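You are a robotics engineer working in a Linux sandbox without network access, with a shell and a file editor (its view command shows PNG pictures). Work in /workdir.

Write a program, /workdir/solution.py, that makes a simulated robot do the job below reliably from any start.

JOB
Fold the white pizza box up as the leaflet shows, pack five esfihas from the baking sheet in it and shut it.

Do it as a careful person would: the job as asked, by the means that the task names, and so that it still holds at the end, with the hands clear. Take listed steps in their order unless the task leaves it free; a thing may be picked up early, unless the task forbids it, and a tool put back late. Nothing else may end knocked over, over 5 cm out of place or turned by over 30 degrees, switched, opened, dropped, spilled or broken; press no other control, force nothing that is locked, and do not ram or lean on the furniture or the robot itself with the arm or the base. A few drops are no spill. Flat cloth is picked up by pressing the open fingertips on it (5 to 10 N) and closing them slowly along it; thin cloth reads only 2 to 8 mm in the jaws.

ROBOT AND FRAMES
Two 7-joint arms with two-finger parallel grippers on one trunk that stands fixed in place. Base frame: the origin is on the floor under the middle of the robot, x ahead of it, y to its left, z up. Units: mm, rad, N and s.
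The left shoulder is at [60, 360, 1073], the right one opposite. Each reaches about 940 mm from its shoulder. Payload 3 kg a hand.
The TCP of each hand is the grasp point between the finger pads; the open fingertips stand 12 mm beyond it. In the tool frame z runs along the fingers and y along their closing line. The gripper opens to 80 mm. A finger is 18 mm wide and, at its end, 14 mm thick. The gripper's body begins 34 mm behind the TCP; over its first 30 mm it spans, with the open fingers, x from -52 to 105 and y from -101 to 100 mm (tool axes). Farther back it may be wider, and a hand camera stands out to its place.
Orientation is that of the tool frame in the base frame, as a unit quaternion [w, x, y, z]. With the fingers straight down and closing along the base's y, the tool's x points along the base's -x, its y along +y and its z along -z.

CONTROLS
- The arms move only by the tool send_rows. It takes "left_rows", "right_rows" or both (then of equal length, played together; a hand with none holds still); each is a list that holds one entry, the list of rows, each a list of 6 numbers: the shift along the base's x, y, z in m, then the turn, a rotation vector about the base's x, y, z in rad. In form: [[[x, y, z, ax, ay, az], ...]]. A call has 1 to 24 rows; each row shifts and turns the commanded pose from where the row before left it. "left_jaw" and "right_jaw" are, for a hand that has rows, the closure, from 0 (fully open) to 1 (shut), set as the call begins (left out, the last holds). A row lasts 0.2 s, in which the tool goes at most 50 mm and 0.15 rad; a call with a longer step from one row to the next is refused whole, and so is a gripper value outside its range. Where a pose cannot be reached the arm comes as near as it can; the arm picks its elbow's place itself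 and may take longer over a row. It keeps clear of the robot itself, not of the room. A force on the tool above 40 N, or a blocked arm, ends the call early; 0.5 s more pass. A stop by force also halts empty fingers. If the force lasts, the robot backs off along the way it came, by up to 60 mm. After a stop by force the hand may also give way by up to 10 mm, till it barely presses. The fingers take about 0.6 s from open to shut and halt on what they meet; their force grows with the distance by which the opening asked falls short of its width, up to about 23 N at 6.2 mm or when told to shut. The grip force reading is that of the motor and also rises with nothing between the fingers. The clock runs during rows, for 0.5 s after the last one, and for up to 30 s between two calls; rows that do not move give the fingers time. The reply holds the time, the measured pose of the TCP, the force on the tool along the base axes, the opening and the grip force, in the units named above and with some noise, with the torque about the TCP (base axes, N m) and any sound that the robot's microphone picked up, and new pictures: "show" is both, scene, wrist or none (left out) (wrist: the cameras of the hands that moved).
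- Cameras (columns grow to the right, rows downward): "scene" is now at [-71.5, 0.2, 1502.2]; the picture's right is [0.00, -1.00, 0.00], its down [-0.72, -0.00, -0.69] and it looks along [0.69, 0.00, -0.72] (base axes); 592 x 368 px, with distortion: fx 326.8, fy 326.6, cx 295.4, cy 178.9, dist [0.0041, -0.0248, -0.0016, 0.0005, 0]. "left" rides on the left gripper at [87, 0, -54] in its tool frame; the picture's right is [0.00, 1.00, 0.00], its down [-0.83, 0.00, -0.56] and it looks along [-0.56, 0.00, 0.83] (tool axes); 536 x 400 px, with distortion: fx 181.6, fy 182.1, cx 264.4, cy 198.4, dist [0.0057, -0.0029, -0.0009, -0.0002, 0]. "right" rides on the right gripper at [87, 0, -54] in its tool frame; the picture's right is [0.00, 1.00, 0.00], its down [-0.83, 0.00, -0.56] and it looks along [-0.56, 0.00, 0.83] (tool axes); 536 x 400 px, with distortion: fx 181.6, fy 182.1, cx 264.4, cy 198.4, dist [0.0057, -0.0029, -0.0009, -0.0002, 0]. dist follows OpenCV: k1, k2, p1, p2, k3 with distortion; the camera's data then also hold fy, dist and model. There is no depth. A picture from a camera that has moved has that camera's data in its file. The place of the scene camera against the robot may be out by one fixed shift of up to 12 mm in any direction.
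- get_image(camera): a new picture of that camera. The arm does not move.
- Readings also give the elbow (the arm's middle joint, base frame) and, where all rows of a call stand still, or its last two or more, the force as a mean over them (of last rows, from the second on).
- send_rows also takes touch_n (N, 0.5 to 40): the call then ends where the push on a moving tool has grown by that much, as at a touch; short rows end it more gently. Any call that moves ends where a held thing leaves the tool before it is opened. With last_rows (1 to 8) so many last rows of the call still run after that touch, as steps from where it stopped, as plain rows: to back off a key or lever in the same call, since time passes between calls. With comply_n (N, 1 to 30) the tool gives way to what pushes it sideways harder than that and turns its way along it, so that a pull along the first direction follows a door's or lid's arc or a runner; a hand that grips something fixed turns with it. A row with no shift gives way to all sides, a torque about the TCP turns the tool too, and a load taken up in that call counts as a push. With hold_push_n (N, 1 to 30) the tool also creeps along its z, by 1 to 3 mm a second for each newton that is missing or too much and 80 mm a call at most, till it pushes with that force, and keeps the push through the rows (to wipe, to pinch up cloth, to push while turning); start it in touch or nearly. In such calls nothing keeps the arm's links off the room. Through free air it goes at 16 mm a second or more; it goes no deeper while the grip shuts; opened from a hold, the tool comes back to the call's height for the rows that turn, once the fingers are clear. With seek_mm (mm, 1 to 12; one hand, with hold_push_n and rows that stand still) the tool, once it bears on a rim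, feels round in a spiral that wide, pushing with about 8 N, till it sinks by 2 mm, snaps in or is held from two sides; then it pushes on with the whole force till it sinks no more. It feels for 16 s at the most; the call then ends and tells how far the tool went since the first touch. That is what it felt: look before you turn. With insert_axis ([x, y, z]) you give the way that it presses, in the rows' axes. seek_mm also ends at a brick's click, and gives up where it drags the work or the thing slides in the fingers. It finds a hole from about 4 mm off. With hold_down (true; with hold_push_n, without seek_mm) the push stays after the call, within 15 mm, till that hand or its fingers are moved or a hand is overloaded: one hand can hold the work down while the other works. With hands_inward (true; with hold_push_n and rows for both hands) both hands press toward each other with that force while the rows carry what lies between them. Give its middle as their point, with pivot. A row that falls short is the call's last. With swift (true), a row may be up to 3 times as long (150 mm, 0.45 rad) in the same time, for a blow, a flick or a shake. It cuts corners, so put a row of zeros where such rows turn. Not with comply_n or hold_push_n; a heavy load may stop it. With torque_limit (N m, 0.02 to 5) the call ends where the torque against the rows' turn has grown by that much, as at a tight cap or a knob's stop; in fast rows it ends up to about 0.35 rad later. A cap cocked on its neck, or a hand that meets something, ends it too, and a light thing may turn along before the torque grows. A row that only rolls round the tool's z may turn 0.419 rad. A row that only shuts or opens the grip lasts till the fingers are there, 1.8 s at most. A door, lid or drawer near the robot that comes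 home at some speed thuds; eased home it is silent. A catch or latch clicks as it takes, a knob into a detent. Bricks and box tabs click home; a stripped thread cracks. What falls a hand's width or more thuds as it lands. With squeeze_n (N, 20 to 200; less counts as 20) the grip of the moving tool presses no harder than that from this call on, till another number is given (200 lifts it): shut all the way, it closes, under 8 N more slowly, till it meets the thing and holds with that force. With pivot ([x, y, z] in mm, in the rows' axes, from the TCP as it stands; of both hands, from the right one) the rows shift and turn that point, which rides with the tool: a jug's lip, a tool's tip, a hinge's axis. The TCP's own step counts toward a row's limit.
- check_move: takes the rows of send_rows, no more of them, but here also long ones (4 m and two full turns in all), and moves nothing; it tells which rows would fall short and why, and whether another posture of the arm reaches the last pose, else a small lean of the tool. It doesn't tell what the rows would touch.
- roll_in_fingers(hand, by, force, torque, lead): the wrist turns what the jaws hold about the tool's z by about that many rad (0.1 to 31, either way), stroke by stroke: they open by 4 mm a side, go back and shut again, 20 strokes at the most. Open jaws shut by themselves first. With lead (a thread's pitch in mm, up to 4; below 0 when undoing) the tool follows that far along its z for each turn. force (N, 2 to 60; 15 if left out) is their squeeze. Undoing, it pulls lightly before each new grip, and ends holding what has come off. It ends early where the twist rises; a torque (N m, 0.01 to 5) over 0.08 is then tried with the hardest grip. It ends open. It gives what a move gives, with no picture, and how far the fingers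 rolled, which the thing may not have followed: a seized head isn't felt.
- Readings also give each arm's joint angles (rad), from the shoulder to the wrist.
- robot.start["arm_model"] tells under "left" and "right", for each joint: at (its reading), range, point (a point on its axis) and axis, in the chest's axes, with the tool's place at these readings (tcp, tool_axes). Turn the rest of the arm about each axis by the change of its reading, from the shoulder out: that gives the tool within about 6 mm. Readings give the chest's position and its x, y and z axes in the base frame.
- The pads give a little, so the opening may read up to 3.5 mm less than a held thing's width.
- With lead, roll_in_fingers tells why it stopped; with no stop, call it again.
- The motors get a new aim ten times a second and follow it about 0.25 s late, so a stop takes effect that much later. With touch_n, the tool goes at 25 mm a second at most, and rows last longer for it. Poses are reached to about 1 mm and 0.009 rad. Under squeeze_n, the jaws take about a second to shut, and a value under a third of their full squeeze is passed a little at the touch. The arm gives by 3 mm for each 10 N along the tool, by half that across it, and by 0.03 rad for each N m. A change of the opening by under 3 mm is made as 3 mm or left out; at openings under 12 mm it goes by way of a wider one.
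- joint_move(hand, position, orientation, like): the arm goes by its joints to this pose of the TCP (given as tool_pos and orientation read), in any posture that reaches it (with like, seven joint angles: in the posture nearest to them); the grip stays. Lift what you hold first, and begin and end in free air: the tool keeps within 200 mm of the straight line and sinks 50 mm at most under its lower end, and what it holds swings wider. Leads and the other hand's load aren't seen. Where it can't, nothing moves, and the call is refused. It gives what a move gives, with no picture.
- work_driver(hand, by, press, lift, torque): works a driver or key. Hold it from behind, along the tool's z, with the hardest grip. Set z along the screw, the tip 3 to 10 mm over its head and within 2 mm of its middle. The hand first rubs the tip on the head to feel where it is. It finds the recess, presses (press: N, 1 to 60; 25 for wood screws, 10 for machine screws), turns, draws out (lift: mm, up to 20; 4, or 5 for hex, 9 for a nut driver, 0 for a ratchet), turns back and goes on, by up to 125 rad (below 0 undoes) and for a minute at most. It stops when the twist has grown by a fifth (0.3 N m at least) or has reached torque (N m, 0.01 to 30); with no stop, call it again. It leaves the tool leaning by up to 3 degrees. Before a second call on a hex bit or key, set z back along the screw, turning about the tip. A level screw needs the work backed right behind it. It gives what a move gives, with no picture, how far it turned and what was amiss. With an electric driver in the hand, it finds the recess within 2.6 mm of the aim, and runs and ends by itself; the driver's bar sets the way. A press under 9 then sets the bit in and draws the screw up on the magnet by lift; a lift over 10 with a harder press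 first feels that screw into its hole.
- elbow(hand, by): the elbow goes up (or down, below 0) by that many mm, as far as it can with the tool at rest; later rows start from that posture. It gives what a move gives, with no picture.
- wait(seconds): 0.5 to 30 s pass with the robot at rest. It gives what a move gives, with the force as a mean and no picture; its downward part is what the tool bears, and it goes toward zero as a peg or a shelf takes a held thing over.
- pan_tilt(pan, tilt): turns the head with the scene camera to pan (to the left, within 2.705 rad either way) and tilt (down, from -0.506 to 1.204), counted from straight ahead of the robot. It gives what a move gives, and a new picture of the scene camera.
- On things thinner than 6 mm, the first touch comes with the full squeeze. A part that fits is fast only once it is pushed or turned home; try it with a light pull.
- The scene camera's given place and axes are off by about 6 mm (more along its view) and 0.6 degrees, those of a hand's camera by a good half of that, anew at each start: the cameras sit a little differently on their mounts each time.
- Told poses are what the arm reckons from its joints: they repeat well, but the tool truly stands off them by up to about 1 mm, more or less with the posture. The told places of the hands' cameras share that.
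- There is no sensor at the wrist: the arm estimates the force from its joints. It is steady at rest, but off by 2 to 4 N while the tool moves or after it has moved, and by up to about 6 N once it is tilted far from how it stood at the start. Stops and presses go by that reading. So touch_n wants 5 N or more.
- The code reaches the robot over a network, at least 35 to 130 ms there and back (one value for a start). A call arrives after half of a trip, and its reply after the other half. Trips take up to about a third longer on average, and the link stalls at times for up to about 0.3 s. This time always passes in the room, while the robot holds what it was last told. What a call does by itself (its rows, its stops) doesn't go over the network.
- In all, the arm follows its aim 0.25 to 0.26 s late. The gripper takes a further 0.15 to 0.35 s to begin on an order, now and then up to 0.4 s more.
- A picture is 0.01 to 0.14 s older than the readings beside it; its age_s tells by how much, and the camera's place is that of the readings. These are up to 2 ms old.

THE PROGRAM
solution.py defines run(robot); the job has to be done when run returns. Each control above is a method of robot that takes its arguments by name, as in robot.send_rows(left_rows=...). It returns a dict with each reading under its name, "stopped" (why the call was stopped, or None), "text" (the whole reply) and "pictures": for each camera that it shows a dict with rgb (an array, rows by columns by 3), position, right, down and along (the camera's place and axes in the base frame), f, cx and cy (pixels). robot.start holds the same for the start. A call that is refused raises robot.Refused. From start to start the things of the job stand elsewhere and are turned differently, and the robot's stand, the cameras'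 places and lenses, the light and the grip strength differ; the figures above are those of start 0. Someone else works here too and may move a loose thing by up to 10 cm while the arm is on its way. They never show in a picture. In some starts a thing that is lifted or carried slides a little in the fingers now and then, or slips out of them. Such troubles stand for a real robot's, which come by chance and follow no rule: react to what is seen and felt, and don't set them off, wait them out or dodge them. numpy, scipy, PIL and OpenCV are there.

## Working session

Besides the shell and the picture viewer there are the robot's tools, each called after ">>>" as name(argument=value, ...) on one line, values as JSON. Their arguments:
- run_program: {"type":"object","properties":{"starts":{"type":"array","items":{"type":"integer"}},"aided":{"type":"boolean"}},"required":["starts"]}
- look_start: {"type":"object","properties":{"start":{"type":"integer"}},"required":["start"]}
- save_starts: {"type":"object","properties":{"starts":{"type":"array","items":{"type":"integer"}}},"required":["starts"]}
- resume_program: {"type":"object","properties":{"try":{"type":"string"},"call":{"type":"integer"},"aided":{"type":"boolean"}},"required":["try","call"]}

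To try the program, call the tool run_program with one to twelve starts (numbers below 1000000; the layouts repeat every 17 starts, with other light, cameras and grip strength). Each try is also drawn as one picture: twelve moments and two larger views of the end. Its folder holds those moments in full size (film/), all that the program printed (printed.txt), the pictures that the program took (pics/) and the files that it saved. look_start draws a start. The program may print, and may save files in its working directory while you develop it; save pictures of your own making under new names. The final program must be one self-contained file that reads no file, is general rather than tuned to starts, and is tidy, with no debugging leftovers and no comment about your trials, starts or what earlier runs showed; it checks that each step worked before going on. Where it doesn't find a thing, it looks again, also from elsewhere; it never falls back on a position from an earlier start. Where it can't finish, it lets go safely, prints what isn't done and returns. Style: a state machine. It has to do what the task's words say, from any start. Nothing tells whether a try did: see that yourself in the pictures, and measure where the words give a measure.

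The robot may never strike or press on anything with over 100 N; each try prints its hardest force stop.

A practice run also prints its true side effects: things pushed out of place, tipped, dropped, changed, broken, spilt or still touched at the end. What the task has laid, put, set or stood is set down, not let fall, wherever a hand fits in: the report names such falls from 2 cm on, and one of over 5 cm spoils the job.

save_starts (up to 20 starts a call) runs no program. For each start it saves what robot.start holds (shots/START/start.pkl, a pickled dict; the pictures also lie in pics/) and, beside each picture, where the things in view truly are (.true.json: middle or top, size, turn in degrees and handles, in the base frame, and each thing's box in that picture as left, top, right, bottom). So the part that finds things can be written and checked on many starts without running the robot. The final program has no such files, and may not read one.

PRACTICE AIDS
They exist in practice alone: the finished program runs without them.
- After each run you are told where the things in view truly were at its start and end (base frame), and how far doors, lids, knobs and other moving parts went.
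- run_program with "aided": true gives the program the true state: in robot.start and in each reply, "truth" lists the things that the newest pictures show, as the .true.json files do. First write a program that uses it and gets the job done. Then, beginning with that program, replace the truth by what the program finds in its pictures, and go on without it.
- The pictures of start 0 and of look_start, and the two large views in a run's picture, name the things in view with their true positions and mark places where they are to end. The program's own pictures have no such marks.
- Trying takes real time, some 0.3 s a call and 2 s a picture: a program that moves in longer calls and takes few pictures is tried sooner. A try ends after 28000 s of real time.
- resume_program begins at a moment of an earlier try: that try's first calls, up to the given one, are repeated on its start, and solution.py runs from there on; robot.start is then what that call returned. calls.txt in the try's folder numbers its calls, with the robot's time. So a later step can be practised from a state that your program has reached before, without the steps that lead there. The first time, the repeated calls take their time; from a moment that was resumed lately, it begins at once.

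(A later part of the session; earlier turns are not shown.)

View /workdir/tmp/m.png

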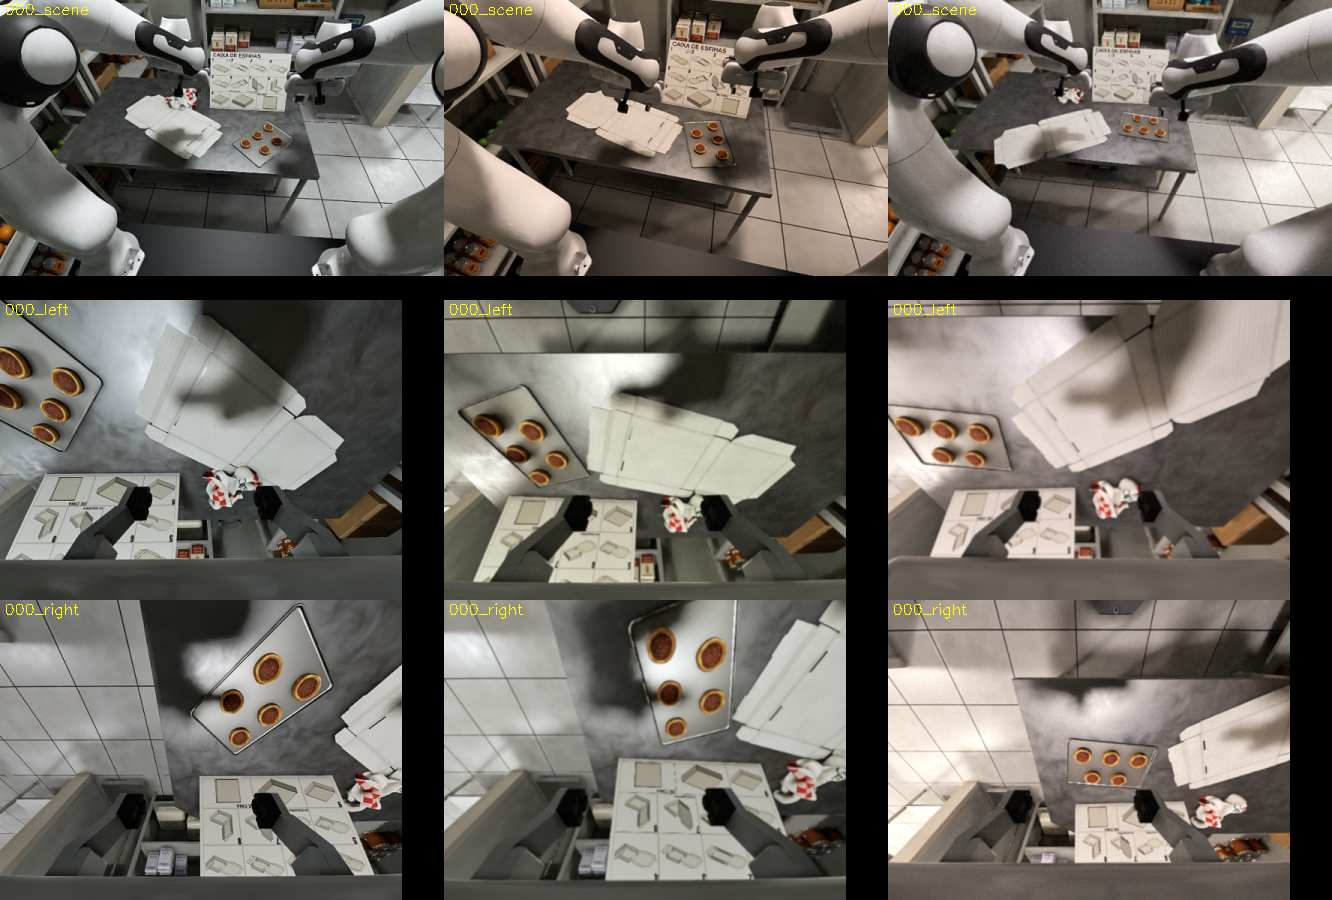

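```bash
cd /workdir; cat lib2.py; cat steps2.py; cat tmp/e_rock.py; cat vis.py
```

```text
import numpy as np
from scipy.spatial.transform import Rotation as Rot
np.set_printoptions(precision=1,suppress=True,linewidth=200)
def q2R(q): return Rot.from_quat([q[1],q[2],q[3],q[0]]).as_matrix()
DOWN=np.diag([-1.,1,-1])
def rv(v): return Rot.from_rotvec(v).as_matrix()
def vr(R): return Rot.from_matrix(R).as_rotvec()
def Rx(d): return rv([np.radians(d),0,0])
def Ry(d): return rv([0,np.radians(d),0])
def Rz(d): return rv([0,0,np.radians(d)])
A=lambda *v: np.array(v,float)
sind=lambda a: np.sin(np.radians(a))
cosd=lambda a: np.cos(np.radians(a))
X,Y,Z=np.eye(3)
L,R_='left','right'
def tool(cam,lx=0,ly=0):
    "hand pointing down, camera towards heading cam, top leaning lx/ly degrees towards +x/+y"
    return Rx(-ly)@Ry(lx)@Rz(cam-180)@DOWN
class Frame:
    def __init__(s,c,B): s.c,s.B=np.array(c,float),B
    def W(s,p): return s.c+s.B@np.asarray(p,float)
    def loc(s,p): return s.B.T@(np.asarray(p)-s.c)
    def tip(s,p,R,off=(0,0,12)):
        Rw=s.B@R; return s.W(p)-Rw@A(*off),Rw
    def sub(s,p,R=np.eye(3)): return Frame(s.W(p),s.B@R)
SHORTN={'left side':'LS','right side':'RS','left front ear':'LFE','right front ear':'RFE','left back ear':'LBE','right back ear':'RBE','front wall':'FW','wall top':'WT','inner wall':'IW','back wall':'BW','lid':'LID','left lid wing':'LW','right lid wing':'RW','lid flap':'FL'}
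class Bot:
    def __init__(s,robot):
        s.robot=robot; s.r={}; s.T={}; s.fresh=set(); s.note(robot.start); s.f=None; s.last={}
        if 'left_tool_pos' not in s.r: s.note(robot.wait(seconds=0.5))
        s.cmd={h:s.pose(h) for h in('left','right')}
    def truth(s,tr):
        for t in tr or []:
            k=t['name'].replace('white pizza box','').strip() or 'box'; s.T[k]=t; s.fresh.add(k)
    def note(s,r):
        s.r={**s.r,**r}
        if r.get('truth'): s.fresh=set(); s.truth(r['truth'])
        return r
    def pose(s,h): return np.array(s.r[h+'_tool_pos']),q2R(s.r[h+'_orientation'])
    def F(s,h): return np.array(s.r[h+'_ft_force'])
    def gap(s,h): return s.r[h+'_finger_gap']
    def sync(s,h): s.cmd[h]=s.pose(h)
    def angles(s,every=False):
        out=[]
        for k,t in s.T.items():
            if 'now' in t and k in s.fresh and (abs(t['now']-s.last.get(k,0))>1.5 or every and abs(t['now'])>1):
                out.append(f"{SHORTN.get(k,k)}={t['now']:.0f}"); s.last[k]=t['now']
        if 'box' in s.fresh:
            t=s.T['box']; out.append("box %d %d %d y%d t%d"%(*t['centre'],t['yaw'],t['tilt']))
        return ' '.join(out)
    def move(s,ways,jaws={},step=45,turn=0.14,**kw):
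        rows={h:[] for h in ways}; cur={h:s.cmd[h] for h in ways}
        for i in range(len(next(iter(ways.values())))):
            d={h:(ways[h][i][0]-cur[h][0],vr(ways[h][i][1]@cur[h][1].T)) for h in ways}
            n=int(max(1,*[np.ceil(max(np.linalg.norm(a)/step,np.linalg.norm(w)/turn)) for a,w in d.values()]))
            for h,(a,w) in d.items(): rows[h]+=[list(a/n/1000)+list(w/n)]*n; cur[h]=ways[h][i]
        for i in range(0,len(next(iter(rows.values()))),24):
            a={h+'_rows':[rows[h][i:i+24]] for h in ways}; a.update({h+'_jaw':j for h,j in jaws.items() if j is not None})
            s.note(s.robot.send_rows(**a,**kw))
            if s.r['stopped']:
                if 'touch_n' not in kw: print('  STOP',s.r['stopped'][:120])
                for h in ways: s.sync(h)
                return False
        ok=True
        for h in ways:
            s.cmd[h]=cur[h]; e=s.pose(h)[0]-cur[h][0]; w=np.degrees(np.linalg.norm(vr(s.pose(h)[1]@cur[h][1].T)))
            if (np.linalg.norm(e)>12 or w>6) and 'hold_push_n' not in kw:
                print('  SHORT',h,e,round(w),s.r['text'].split('time_s')[0][:160]); s.sync(h); ok=False
        snd=[l for l in s.r['text'].split('\n') if 'sound' in l.lower() or 'heard' in l.lower()]
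        if snd: print('  ',snd)
        return ok
    def path(s,h,way,jaw=None,**kw): return s.move({h:way},{h:jaw},**kw)
    def go(s,h,pose,**kw): return s.path(h,[pose],**kw)
    def still(s,h,n,jaw=None,**kw):
        a={h+'_rows':[[[0]*6]*n]}
        if jaw is not None: a[h+'_jaw']=jaw
        return s.note(s.robot.send_rows(**a,**kw))
    def grip(s,h,gap,n=4):
        s.still(h,n,jaw=1-gap/80)
        if gap>0: s.sync(h)
    def back(s,h,d):
        p,R=s.cmd[h]; return p-d*R[:,2],R
    def shifted(s,h,v):
        p,R=s.cmd[h]; return p+v,R
    def pic(s,c): return s.note(s.robot.get_image(camera=c))['pictures'][c]
    def all(s):
        s.truth(s.robot.check_move(left_rows=[[[0]*6]]).get('truth')); return s.angles(True)
    def frame(s):
        s.all(); t=s.T['box']; s.f=Frame(A(t['centre'][0],t['centre'][1],740),Rz(t['yaw'])); return s.f
    def tipat(s,h,off=(0,0,12)):
        p,R=s.pose(h); return p+R@A(*off)
    def log(s,tag,*hs):
        print(tag,*[f"{h[0]} {s.f.loc(s.tipat(h))} F{s.f.B.T@s.F(h)} g{s.gap(h):.0f}" for h in hs],'|',s.angles())
    def hold(s,h,f,p,R,n=20,jaw=0):
        s.path(h,[f.tip((*p,80),R),f.tip((*p,10),R)],jaw=jaw)
        s.go(h,f.tip((*p,-4),R),touch_n=6,step=4)
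        s.still(h,8,hold_push_n=n,hold_down=True)
    def unhold(s,h,dz=70):
        s.sync(h); s.go(h,s.shifted(h,Z*dz),step=25); s.sync(h)
SIDE={R_:-1,L:1}
def gt(f,h,th,rt,y=0,back=0):
    "pose of hand h holding its side wall at th degrees"
    s=SIDE[h]
    return f.tip(A(s*(96.4+(rt+back)*cosd(th)),y,1.4+(rt+back)*sind(th)),tool(90*s,lx=s*(90-th)))
def between(f,g,k):
    return Frame(f.c+(g.c-f.c)*k,rv(vr(g.B@f.B.T)*k)@f.B)
def near_side(b,f,work):
    h=R_
    b.path(h,[gt(f,h,60,12,back=100),gt(f,h,35,12,back=55)],jaw=0.1)
    b.go(h,gt(f,h,35,12)); b.grip(h,0,5); b.log('shut',h)
    g=f.sub((40,0,3))
    b.path(h,[gt(g,h,t,17) for t in (50,80,100,118,90,58,42)],step=20,turn=0.12); b.log('gt',h)
    up=g.sub((0,0,77)); air=work.sub((0,0,80))
    b.path(h,[gt(between(up,air,k),h,t,17) for k,t in ((0,38),(.25,34),(.5,30),(.75,30),(1,30))],step=25); b.f=work; b.log('air',h)
def far_side(b,f):
    h=L; air=f.sub((0,0,80))
    b.path(h,[gt(air.sub((50,0,0)),h,70,12,back=90),gt(air.sub((50,0,0)),h,42,12)],jaw=0)
    b.go(h,gt(air,h,42,12)); b.log('at',h); b.pic(L); b.grip(h,0,5); b.log('shut',h,R_)
    st=[(60,50),(30,65),(3,80),(3,100),(3,120),(3,90),(1,62)]
    b.move({h:[gt(f.sub((0,0,z)),h,t,15) for z,t in st],R_:[gt(f.sub((0,0,z)),R_,30+(80-z)/3,17) for z,t in st]},step=20,turn=0.12); b.log('gt',h,R_)
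    b.grip(h,40); b.go(h,b.back(h,50)); b.log('off',h)
def pushover(b,h,f,r=33,y=-35):
    s=SIDE[h]; R=tool(0 if s>0 else 180)
    P=lambda u,z: f.tip((s*(96.4-u+9),y,1.4+z),R)
    pt=lambda t:(-r*cosd(t)-1.4*sind(t),r*sind(t)-1.4*cosd(t))
    b.path(h,[P(-40,75),P(-40,22)],jaw=1); F0=b.F(h)
    b.path(h,[P(-26,22),P(-12,28)]+[P(*pt(t)) for t in (90,105,120,135,142)],step=10); b.log('over',h)
    for i in range(4):
        Fz=(b.F(h)-F0)[2]
        if Fz>13: break
        b.go(h,b.shifted(h,-Z*min(3.5,(17-Fz)/2.8))); b.log('over',h)
    b.path(h,[P(*pt(t)) for t in (115,95)]+[P(-18,36),P(-18,80)],step=20); b.log('off',h)
def nudge(b,h,f,y=-35):
    s=SIDE[h]; R=tool(0 if s>0 else 180)
    P=lambda u,z: f.tip((s*(96.4-u+9),y,1.4+z),R)
    b.path(h,[P(-32,80),P(-32,26),P(-1,28),P(-25,28),P(-25,80)],step=20); b.log('nudge',h)
def ear(b,h,f,e,a,ang,r=33,u=18):
    "fold the ear at end e (+1 back, -1 front) of hand h's side, which stands at a degrees"
    s=SIDE[h]; g=f.sub((s*96.4,e*98.3,1.4),Ry(s*(90-a))); R=tool(0 if s>0 else 180)
    def P(t,gap=0,up=0):
        d=A(-s*sind(t),e*cosd(t),0); n=A(s*cosd(t),e*sind(t),0)
        return g.tip(r*d+n*(1.35+gap+9*abs(n[0])+13.3*abs(n[1]))+Z*(u+up),R)
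    b.path(h,[P(0,12,55),P(0,12,9)],jaw=1)
    b.path(h,[P(t,0,5*(t<40)) for t in np.linspace(15,ang,7)],step=15); b.log('ear',h)
    b.path(h,[P(ang-25),P(ang-25,0,55)],step=25); b.log('off',h)

def straddle(b,f,y=55,n=20):
    h=L; R=tool(90)
    b.path(h,[f.tip((112,y,90),R),f.tip((112,y,12),R)],jaw=0.35)
    b.go(h,f.tip((96.4,y,5.5),R)); b.grip(h,0)
def press(b,h,n=20):
    b.go(h,b.shifted(h,-Z*3),step=4); b.still(h,6,hold_push_n=n,hold_down=True); b.log('hold',h)
def lift_front(b,f,x=-10):
    h=R_
    def P(y,z,lean):
        R=tool(180,lx=-10,ly=-lean); off=A(0,40,12)
        if (R@off)[1]>0: off[1]=-40
        return f.tip((x,y,z),R,off)
    home=f.tip((96.4,55,5.5),tool(90))
    b.go(L,b.shifted(L,Z*12)); b.sync(L)
    b.go(L,(home[0]+Z*42+f.B@A(-5,0,0),home[1]),step=15); b.log('raised',L)
    b.go(h,P(-215,70,35),jaw=0); b.sync(h)
    b.path(h,[P(-215,12,35),P(-181,11,35)],step=25); b.log('under',h)
    b.go(L,home,step=15); press(b,L); b.log('down',h)
    arc=lambda t,k,lean:P(-101.6-(86.4-k)*cosd(t)-4*sind(t),(86.4-k)*sind(t)+1.4-4*cosd(t),lean)
    b.path(h,[arc(t,9,35) for t in (20,30,40)],step=10)
    b.path(h,[arc(55,12,30),arc(70,14,20),arc(80,14,15)],step=15); b.log('lift',h,L)
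    b.path(h,[arc(55,12,20),P(-185,45,10),P(-195,100,0)],step=25); b.log('off',h)
def lg(b,tag,h=R_):
    b.last={k:v for k,v in b.last.items() if k not in('front wall','wall top','inner wall')}
    print(tag,b.f.loc(b.tipat(h)),'F',b.f.B.T@b.F(h),'g%.0f'%b.gap(h),b.angles())
def roll_front(b,f):
    h=R_; G=45
    ori=lambda cam,t: tool(cam)@Rx(-t)
    def P(y,z,t,xb):
        return f.tip((xb+G*cosd(t)*cosd(20),y,z),ori(70,t),(9,G/2,12))
    b.go(h,P(-200,100,20,-113),jaw=1-G/80); b.sync(h)
    b.path(h,[P(-200,40,20,-113),P(-172,42,20,-113),P(-155,54,25,-113),P(-135,61,32,-113),P(-107,63,35,-113)],step=15); lg(b,'up')
    b.go(h,P(-103,62,35,-96),step=8); lg(b,'side'); b.pic(h)
    for y,z,t in ((-91,62,35),(-83,59.5,33),(-75,55,29),(-68,48.5,22),(-64,40.5,15)):
        b.go(h,P(y,z,t,-96),step=6); lg(b,'d')
        if np.linalg.norm(b.F(h))>27: return
    x=-96+G*cosd(15)*cosd(20)-3
    Q=lambda cam,t,y,z=40: f.tip((x,y,z),ori(cam,t),(0,G/2,12))
    b.path(h,[Q(70,4,-72.5),Q(70,-7,-72.5,41.5),Q(105,-7,-72,41.5),Q(145,-7,-69,41.5),Q(180,-7,-66,41),Q(180,0,-65)],step=8,turn=0.12); lg(b,'turned'); b.pic(h)
    for g,z in ((39,34),(33,25),(26,17),(18,13),(0,12)):
        b.go(h,f.tip((x,-103+max(g,9)/2,z),tool(180)),jaw=1-g/80,step=4); lg(b,'c')
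        if np.linalg.norm(b.F(h))>30: return
    b.still(h,4); lg(b,'shut')
    b.grip(h,40); b.go(h,b.shifted(h,Z*70)); b.log('off',h)
def holder(f,x=-57,z=15): return f.tip((x,-98.3,z),tool(180))
def pitched(f,t): return f.sub((0,-103,0),Rx(t)).sub((0,103,0))
def flap_pose(f,be,ph,rt=15,back=0,x=0):
    O=A(x,101.6+233.4*cosd(be),1.4+233.4*sind(be))
    return f.tip(O+(rt+back)*A(0,cosd(ph),sind(ph)),tool(180,ly=90-ph))
def polar(r,a): return A(0,101.6+r*cosd(a),1.4+r*sind(a))
def backhand(f,p,lean=48,g=80):
    return f.tip(p,tool(180,ly=lean),(0,-g/2-13.3,12))
def raise_lid(b,f0,f):
    d=A(0,cosd(42),sind(42)); n=A(0,-sind(42),cosd(42))
    E=lambda t,be: f.loc(pitched(f,t).W(polar(263,be)))
    b.go(L,b.shifted(L,Z*10)); b.grip(L,40); b.go(L,b.shifted(L,Z*100)); b.sync(L)
    b.go(L,backhand(f,E(25,-4)+40*d-25*n),jaw=0); b.sync(L)
    b.path(R_,[holder(between(f0,f,k).sub((0,0,2))) for k in (.33,.66,1)],step=15); b.f=f; b.log('moved',R_)
    b.go(R_,holder(pitched(f,25)),turn=0.08); b.log('pitched',R_)
    b.go(L,backhand(f,E(25,-4)-25*d-25*n),step=25); b.log('at',L)
    st=[(19,6),(13,16),(6,27),(0,37)]
    b.move({R_:[holder(pitched(f,t)) for t,a in st],L:[backhand(f,E(t,a)-25*d) for t,a in st]},step=20,turn=0.08); press(b,R_)
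    b.path(L,[backhand(f,polar(*p)) for p in ((238,50),(236,65),(236,80),(236,93),(170,93),(115,94))],step=30); b.log('up',L,R_); print(b.all())
    b.path(L,[backhand(f,polar(*p)) for p in ((112,102),(110,110))],step=10); b.log('pushed',L,R_); print(b.all())
    b.path(L,[backhand(f,polar(*p)) for p in ((115,98),(236,95),(236,80),(236,65),(238,48),(290,42))],step=35); b.log('off',L); print(b.all())
def lid_frame(b,f):
    t=b.T['lid']; lam=t['now']; m=f.loc(A(*t['centre']))
    bs=np.arange(0,95,.25); e=[np.hypot(101.6+41.3*cosd(a)+96*cosd(a+lam)-m[1],1.4+41.3*sind(a)+96*sind(a+lam)-m[2]) for a in bs]
    be=bs[np.argmin(e)]; print('BW %.0f LID %.0f'%(be,lam)); return f.sub(polar(41.3,be),Rx(be+lam)),be,lam
def fold_flap(b,f):
    g,be,lam=lid_frame(b,f); a=be+lam*.82
    b.path(L,[flap_pose(f,a,a,back=70)],step=35); b.sync(L); b.go(L,flap_pose(f,a,a,rt=14),step=25); b.grip(L,0,5); b.log('shut',L)
    b.path(L,[flap_pose(f,q,p,rt=14) for q,p in ((a,a+30),(45,110),(40,135),(35,155))],step=30); b.log('flap',L,R_); print(b.all())
    b.go(L,flap_pose(f,48,112),step=30); b.grip(L,40); b.go(L,b.back(L,60)); b.log('off',L); print(b.all())
def wing_pose(g,s,th,r,u=164,cam=-1,n=0):
    "fingertips at r from the wing's crease, pointing down the lid, closing across a wing that stands at th"
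    d=A(s*cosd(th),0,sind(th)); x=cam*d; z=-Y
    return g.tip(A(s*91.8,u,n)+r*d,np.c_[x,np.cross(z,x),z])
def fold_wing(b,g,s):
    W=lambda th,u=158: wing_pose(g,s,th,26,u,-s)
    b.go(L,W(0,240),jaw=0); b.sync(L); b.go(L,W(0),step=25); b.grip(L,0,5); b.log('shut',L)
    b.path(L,[W(t) for t in range(20,141,20)],turn=0.2*0.7); b.log('rolled',L,R_)
    b.path(L,[W(t) for t in (120,100,80,70)]); b.grip(L,30); b.go(L,W(70,225)); b.log('off',L)
    V=lambda ro,x,n,u=158: wing_pose(g.sub((s*x,0,n)),s,-ro,0,u,-s)
    b.path(L,[V(0,-8,-5,228),V(60,-8,-5,228)],jaw=0); b.sync(L)
    b.path(L,[V(60,-8,-5),V(60,-8,30)],step=25); b.log('fork',L); b.pic(L)
    b.grip(L,32); b.log('32',L)
    b.go(L,V(30,-14,28)); b.log('r30',L)
    b.go(L,V(0,-14,20),jaw=1,turn=0.07); b.log('flat',L); print(b.all())
    b.grip(L,80); b.go(L,V(0,-14,20,240)); b.log('off',L)
def pinch_flap(b,f):
    g,be,lam=lid_frame(b,f); a=be+lam
    def P(ga,e,u,n,gap):
        H=f.sub(polar(41.3,ga-lam),Rx(ga)).W((0,192.1+u,n-1.35))
        return f.tip(f.loc(H),tool(180,ly=90-e),(0,gap/2,12))
    b.go(L,P(a,45,50,-24,80),jaw=0); b.sync(L)
    b.path(L,[P(a,45,-24,-24,80),P(a+4,45,-24,0,80)],step=25); b.grip(L,52); b.log('caught',L)
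    b.path(L,[P(ga,44,-24,0,52) for ga in (a+10,70,90)],step=30); b.log('up',L)
    b.grip(L,32); b.log('32',L)
    b.path(L,[P(ga,e,u,0,32) for ga,e,u in ((80,48,-18),(70,54,-21),(60,60,-26))],step=20); b.log('over',L)
    b.go(L,P(60,60,-30,0,16),jaw=1-16/80,step=3); b.log('16',L)
    b.grip(L,0); b.log('flat',L)
    b.grip(L,80); b.go(L,P(a,60,50,-20,80)); b.log('off',L)
def wing_gt(g,s,th,rt=14,u=110,om=20,back=0):
    d=A(s*cosd(th),0,sind(th)); z=-(cosd(om)*d+sind(om)*Y); x=cosd(om)*Y-sind(om)*d
    return g.tip(A(s*91.8,u,0)+rt*d-back*z,np.c_[x,np.cross(z,x),z])
def carry(b,f0,f):
    b.go(R_,b.shifted(R_,Z*12)); b.sync(R_)
    b.path(R_,[holder(between(f0,f,k).sub((0,0,2))) for k in (0,.33,.66,1)],step=20); b.f=f
    b.go(R_,holder(f)); press(b,R_)
def twist_wing(b,f,s):
    g,be,lam=lid_frame(b,f); W=lambda th,**k: wing_gt(g,s,th,**k)
    b.path(L,[W(80,back=130),W(35,back=60)],jaw=0.05); b.sync(L)
    b.go(L,W(35),step=25); b.grip(L,0,5); b.log('shut',L)
    b.path(L,[W(t) for t in (60,85,105,119)]); b.log('wing',L,R_); print(b.all())
    b.path(L,[W(t) for t in (95,66)]); b.grip(L,40); b.go(L,W(66,back=70)); b.go(L,W(85,back=130)); b.log('off',L)
def vpose(f,s,be,lam,xu,n,u,om,G=46,tau=35):
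    g=f.sub(polar(41.3,be),Rx(be+lam)); z0=A(-s*sind(tau),0,cosd(tau)); y0=A(s*cosd(tau),0,sind(tau))
    z=cosd(om)*z0-sind(om)*Y; x=-(cosd(om)*Y+sind(om)*z0); R=np.c_[x,np.cross(z,x),z]
    return g.tip(A(s*xu,u,n-1.35)-z0*(6*sind(om)+3-3*cosd(om)),R,(0,-np.sign(R[:,1]@y0)*G/2,12))
def cage(b,f):
    be,lam=31,9; J=1-46/80
    b.path(L,[vpose(f,1,be+25,lam,84,-12,270,60),vpose(f,1,be,lam,84,-14,240,55)],jaw=J); b.sync(L)
    b.path(L,[vpose(f,1,be,lam,84,-14,160,55),vpose(f,1,be,lam,84,0,160,55)],step=25); b.log('behind',L)
    b.path(L,[vpose(f,1,p,q,84,0,u,om) for p,q,u,om in ((50,13,160,50),(70,18,158,40),(90,26,155,25))],step=25); b.log('leaning',L,R_); print(b.all())
    b.go(R_,b.shifted(R_,Z*10)); b.grip(R_,46); b.sync(R_)
    b.path(R_,[f.tip((-57,-105,70),tool(180)),f.tip((-150,-120,170),tool(160)),vpose(f,-1,90,26,130,-50,150,30),vpose(f,-1,90,26,84,-25,150,30)]); b.sync(R_)
    b.go(R_,vpose(f,-1,90,26,84,-1,150,30),step=15); b.log('caged',L,R_); b.pic('scene')
    both=lambda st,**k: b.move({L:[vpose(f,1,90,q,x,n,150,om*.8) for q,x,n,om in st],R_:[vpose(f,-1,90,q,x,n,150,om) for q,x,n,om in st]},**k)
    both([(28,84,0,30),(30,56,0,30)],step=8); b.log('squeezed',L,R_); print(b.all())
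    both([(42,56,0,20),(50,56,0,12)],step=10); b.log('mid',L,R_); print(b.all())
    both([(58,56,0,5),(66,56,0,0)],step=10); b.log('in',L,R_); print(b.all())
    both([(66,76,0,0),(76,76,0,0)],step=10); b.log('down',L,R_); print(b.all())
    both([(76,80,-60,0)],step=15); b.log('off',L,R_); print(b.all()); b.pic('scene')
def flatten_wing(b,f,s,be=31,lam=9):
    J=lambda g:1-g/80
    V=lambda p,q,x,n,u,om,G=44,tau=35: vpose(f,s,p,q,x,n,u,om,G,tau)
    b.path(L,[V(be+25,lam,84,-12,290,60),V(be,lam,84,-14,245,55)],jaw=J(44)); b.sync(L)
    b.path(L,[V(be,lam,84,-14,160,55),V(be,lam,84,0,160,55)],step=25)
    b.path(L,[V(p,q,84,0,u,om) for p,q,u,om in ((50,13,160,50),(70,18,155,40),(90,24,150,25))],step=25); b.log('leaning',L,R_)
    for G,tau,x in ((44,35,86),(32,50,79),(22,85,70)):
        b.go(L,V(90,24,x-G*cosd(tau),0,150,25,G,tau),jaw=J(G),step=8,turn=0.1); b.log('fold',L,R_); print(b.all())
    b.go(L,V(90,24,68,0,150,25,5.4,88),jaw=1,step=2); b.log('flat',L,R_); print(b.all())
    b.go(L,V(90,24,74,0,150,25,60,85),jaw=J(60),step=6); b.sync(L)
    b.path(L,[V(p,q,74,n,150,25,60,85) for p,q,n in ((70,18,0),(50,14,0),(be+3,lam,-8))],step=30)
    b.path(L,[V(be+3,lam,150,-8,150,25,60,85),V(be+20,lam,160,0,260,50,60,60)]); b.log('off',L,R_); print(b.all())
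def iron(b,g,cam,lid_down,a0,x0=-62):
    "g: on the crease, x outward"
    def P(G,be,z,fr=g,x=x0):
        R=tool(cam,lx=-be); off=A(0,G/2+13.3,12)
        if (R@off)[0]>(R@A(0,0,12))[0]: off[1]*=-1
        return fr.tip((x,0,z),R,off)
    b.go(L,P(80,10,70,lid_down(a0),-50),jaw=0); b.sync(L)
    b.path(L,[P(80,10,8,lid_down(a0*k),-50) for k in (1,.7,.35)]+[P(80,10,3,x=-50)],step=25)
    b.go(L,P(70,10,3),jaw=1-70/80,step=8); F0=b.F(L)
    z=-5; b.go(L,P(70,10,z),step=4); b.log('press',L)
    z-=np.clip((19-(b.F(L)-F0)[2])/2.7,-3,5)
    for G,be in ((58,13),(46,18),(34,24),(24,24),(16,20)):
        b.go(L,P(G,be,z),jaw=1-G/80,step=20); b.log('G',L)
    b.go(L,P(16,6,z+2),turn=0.1); b.log('flat',L)
    b.path(L,[P(16,6,10),P(16,6,80)],step=20); b.log('off',L)
def iron_wing(b,f,s,a0):
    def at(a):
        o=polar(41.3+100,a)+A(s*91.8,0,1.35); return f.sub(o,Rx(a*.4)@Rz(0 if s>0 else 180))
    iron(b,at(0),270 if s>0 else 90,at,a0)
def iron_flap(b,f):
    g=f.sub((0,335,2.7),Rz(90)); iron(b,g,90,lambda a:g,0,-58)
def raise_again(b,f,r=233):
    d=A(0,cosd(42),sind(42)); n=A(0,-sind(42),cosd(42))
    E=lambda t,be: f.loc(pitched(f,t).W(polar(r,be)))
    b.go(L,backhand(f,E(25,-4)+60*d+30*n),jaw=0); b.go(L,backhand(f,E(25,-4)+40*d-25*n)); b.sync(L)
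    b.go(R_,b.shifted(R_,Z*12)); b.sync(R_)
    b.go(R_,holder(pitched(f,25)),turn=0.08); b.log('pitched',R_)
    b.go(L,backhand(f,E(25,-4)-25*d-25*n),step=25); b.log('at',L)
    st=[(19,6),(13,16),(6,27),(0,37)]
    b.move({R_:[holder(pitched(f,t)) for t,a in st],L:[backhand(f,E(t,a)-25*d) for t,a in st]},step=20,turn=0.08); press(b,R_)
    r-=26
    b.path(L,[backhand(f,polar(*p)) for p in ((r,50),(r,65),(r,80),(r,93),(170,93),(115,94),(112,102),(110,108))],step=30); b.log('up',L,R_); print(b.all())
    b.path(L,[backhand(f,polar(*p)) for p in ((115,98),(r,95),(r,80),(r,65),(r,48),(290,42))],step=35); b.log('off',L); print(b.all())
def horn(f,y,z,lean=20):
    "the foremost corner of the fingertips at y, their lowest point at z"
    return f.tip((0,y-6*cosd(lean)-3+3*sind(lean),z+6*sind(lean)+3-3*cosd(lean)),tool(270,ly=-lean))
def corner(f,la,y=104,z=28): return f.tip((0,y,z),tool(180,ly=la),(0,40,12))
def ang(b): print('  ',[b.T[k]['now'] if k in b.fresh else None for k in ('back wall','lid','lid flap','left lid wing','right lid wing')])
def shut(b,f,r=207):
    h=R_; b.go(h,b.shifted(h,Z*10)); b.grip(h,40); b.sync(h)
    b.path(h,[f.tip((-57,-105,70),tool(180)),f.tip((-20,-150,70),tool(230,ly=-10)),horn(f,-130,40)],jaw=0.1); b.sync(h)
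    b.go(h,horn(f,-104,26),step=15); b.log('stop',h)
    b.path(L,[backhand(f,polar(290,36)),backhand(f,polar(270,27))],jaw=0); b.sync(L)
    b.path(L,[backhand(f,polar(*p)) for p in ((r,27),(r,50),(r,65),(r,80),(r,93),(170,93),(115,94),(112,102),(110,108))],step=30); b.log('up',L,R_); ang(b)
    b.path(L,[corner(f,50),corner(f,41)],step=10); b.log('32',L,R_); ang(b)
    b.go(h,horn(f,-140,47,15)); b.go(L,corner(f,23.5),turn=0.07); b.log('13',L,R_); ang(b); b.pic(h)
    for y in (-102,-94,-86): b.go(h,horn(f,y,47,15),step=8); b.log('push',L,R_); ang(b)
    b.pic(h)
    for la,y in ((19,-86),(14,-89)):
        b.move({L:[corner(f,la)],h:[horn(f,y,47,15)]},turn=0.04); b.log('down',L,R_); ang(b)
    b.go(h,horn(f,-125,49,15),step=10); b.log('out',L,R_); ang(b)
    b.go(L,corner(f,8),turn=0.04); b.log('shut',L,R_); ang(b)
    b.go(L,b.shifted(L,f.B@A(0,10,10)),step=5); ang(b); b.go(L,b.shifted(L,f.B@A(0,60,130))); b.log('off',L); b.pic('scene'); ang(b)
    for i in range(3): b.note(b.robot.wait(seconds=5)); ang(b)
    b.pic(h)
def lg(b,tag,h=R_):
    print(tag,b.f.loc(b.tipat(h)),'F',b.f.B.T@b.F(h),'g%.1f/%.0f'%(b.gap(h),b.r[h+'_gripper_force']),[b.T[k]['now'] for k in ('front wall','wall top','inner wall')], *[l for l in b.r['text'].split('\n') if not l.startswith(('left','right','time','chest','head'))])
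def run(robot):
    b=Bot(robot); f=b.frame(); h=R_; x=-56
    b.cmd[h]=(b.cmd[h][0]-Z*2.4,b.cmd[h][1])
    W=lambda g,z,t: f.tip((x,-103.5+g/2,z),tool(180)@Rx(-t))
    for g,z,t in ((39,34,0),(36,22,-2),(33,11,-4),(29,8,-6),(29,12,-6)):
        b.go(h,W(g,z,t),jaw=1-g/80,step=4)
    lg(b,'c')
    b.go(h,W(23,13,-6),jaw=1,step=1); lg(b,'shut')
    for i in range(5):
        z=f.loc(b.tipat(h))[2]
        b.go(h,W(max(9.4,b.gap(h)-5),z+1.5,6),step=2,turn=0.06); lg(b,'up')
        g=b.gap(h); z=f.loc(b.tipat(h))[2]
        b.go(h,W(g+2,z,-10),step=2,turn=0.08); lg(b,'back')
        if g<11.5: break
    b.go(h,W(13,z-5,-12),step=2,turn=0.08); lg(b,'press')
    b.go(h,W(9.4,z-8,0),step=2,turn=0.08); lg(b,'press')
    b.go(h,W(9.4,z-1,0),step=2,turn=0.08); lg(b,'ease')
    b.pic(h)
    b.grip(h,30); b.log('open',h); b.go(h,b.shifted(h,Z*70)); b.log('off',h)
    print(b.all()); b.pic(R_)
import cv2,numpy as np,json,pickle
def project(p,P):
    P=np.asarray(P,float); d=P-np.asarray(p['position'])
    z=d@np.asarray(p['along']); z=np.where(z<1,1e-3,z); x=d@np.asarray(p['right'])/z; y=d@np.asarray(p['down'])/z
    k1,k2,p1,p2,k3=p['dist']; r2=np.minimum(x*x+y*y,4); s=1+k1*r2+k2*r2*r2+k3*r2**3
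    xd=x*s+2*p1*x*y+p2*(r2+2*x*x); yd=y*s+p1*(r2+2*y*y)+2*p2*x*y
    return np.stack([p['f']*xd+p['cx'],p['fy']*yd+p['cy']],-1)
def rect(p,org,ex,ey,w,h,res):
    u,v=np.meshgrid(np.arange(int(w/res))*res,np.arange(int(h/res))*res)
    P=np.asarray(org,float)+u[...,None]*np.asarray(ex,float)+v[...,None]*np.asarray(ey,float)
    m=project(p,P).astype(np.float32)
    return cv2.remap(p['rgb'],m[...,0],m[...,1],cv2.INTER_CUBIC)
def load(f):
    p=json.load(open(f[:-4]+'.json')); p['rgb']=cv2.imread(f)[...,::-1].copy(); return p
```

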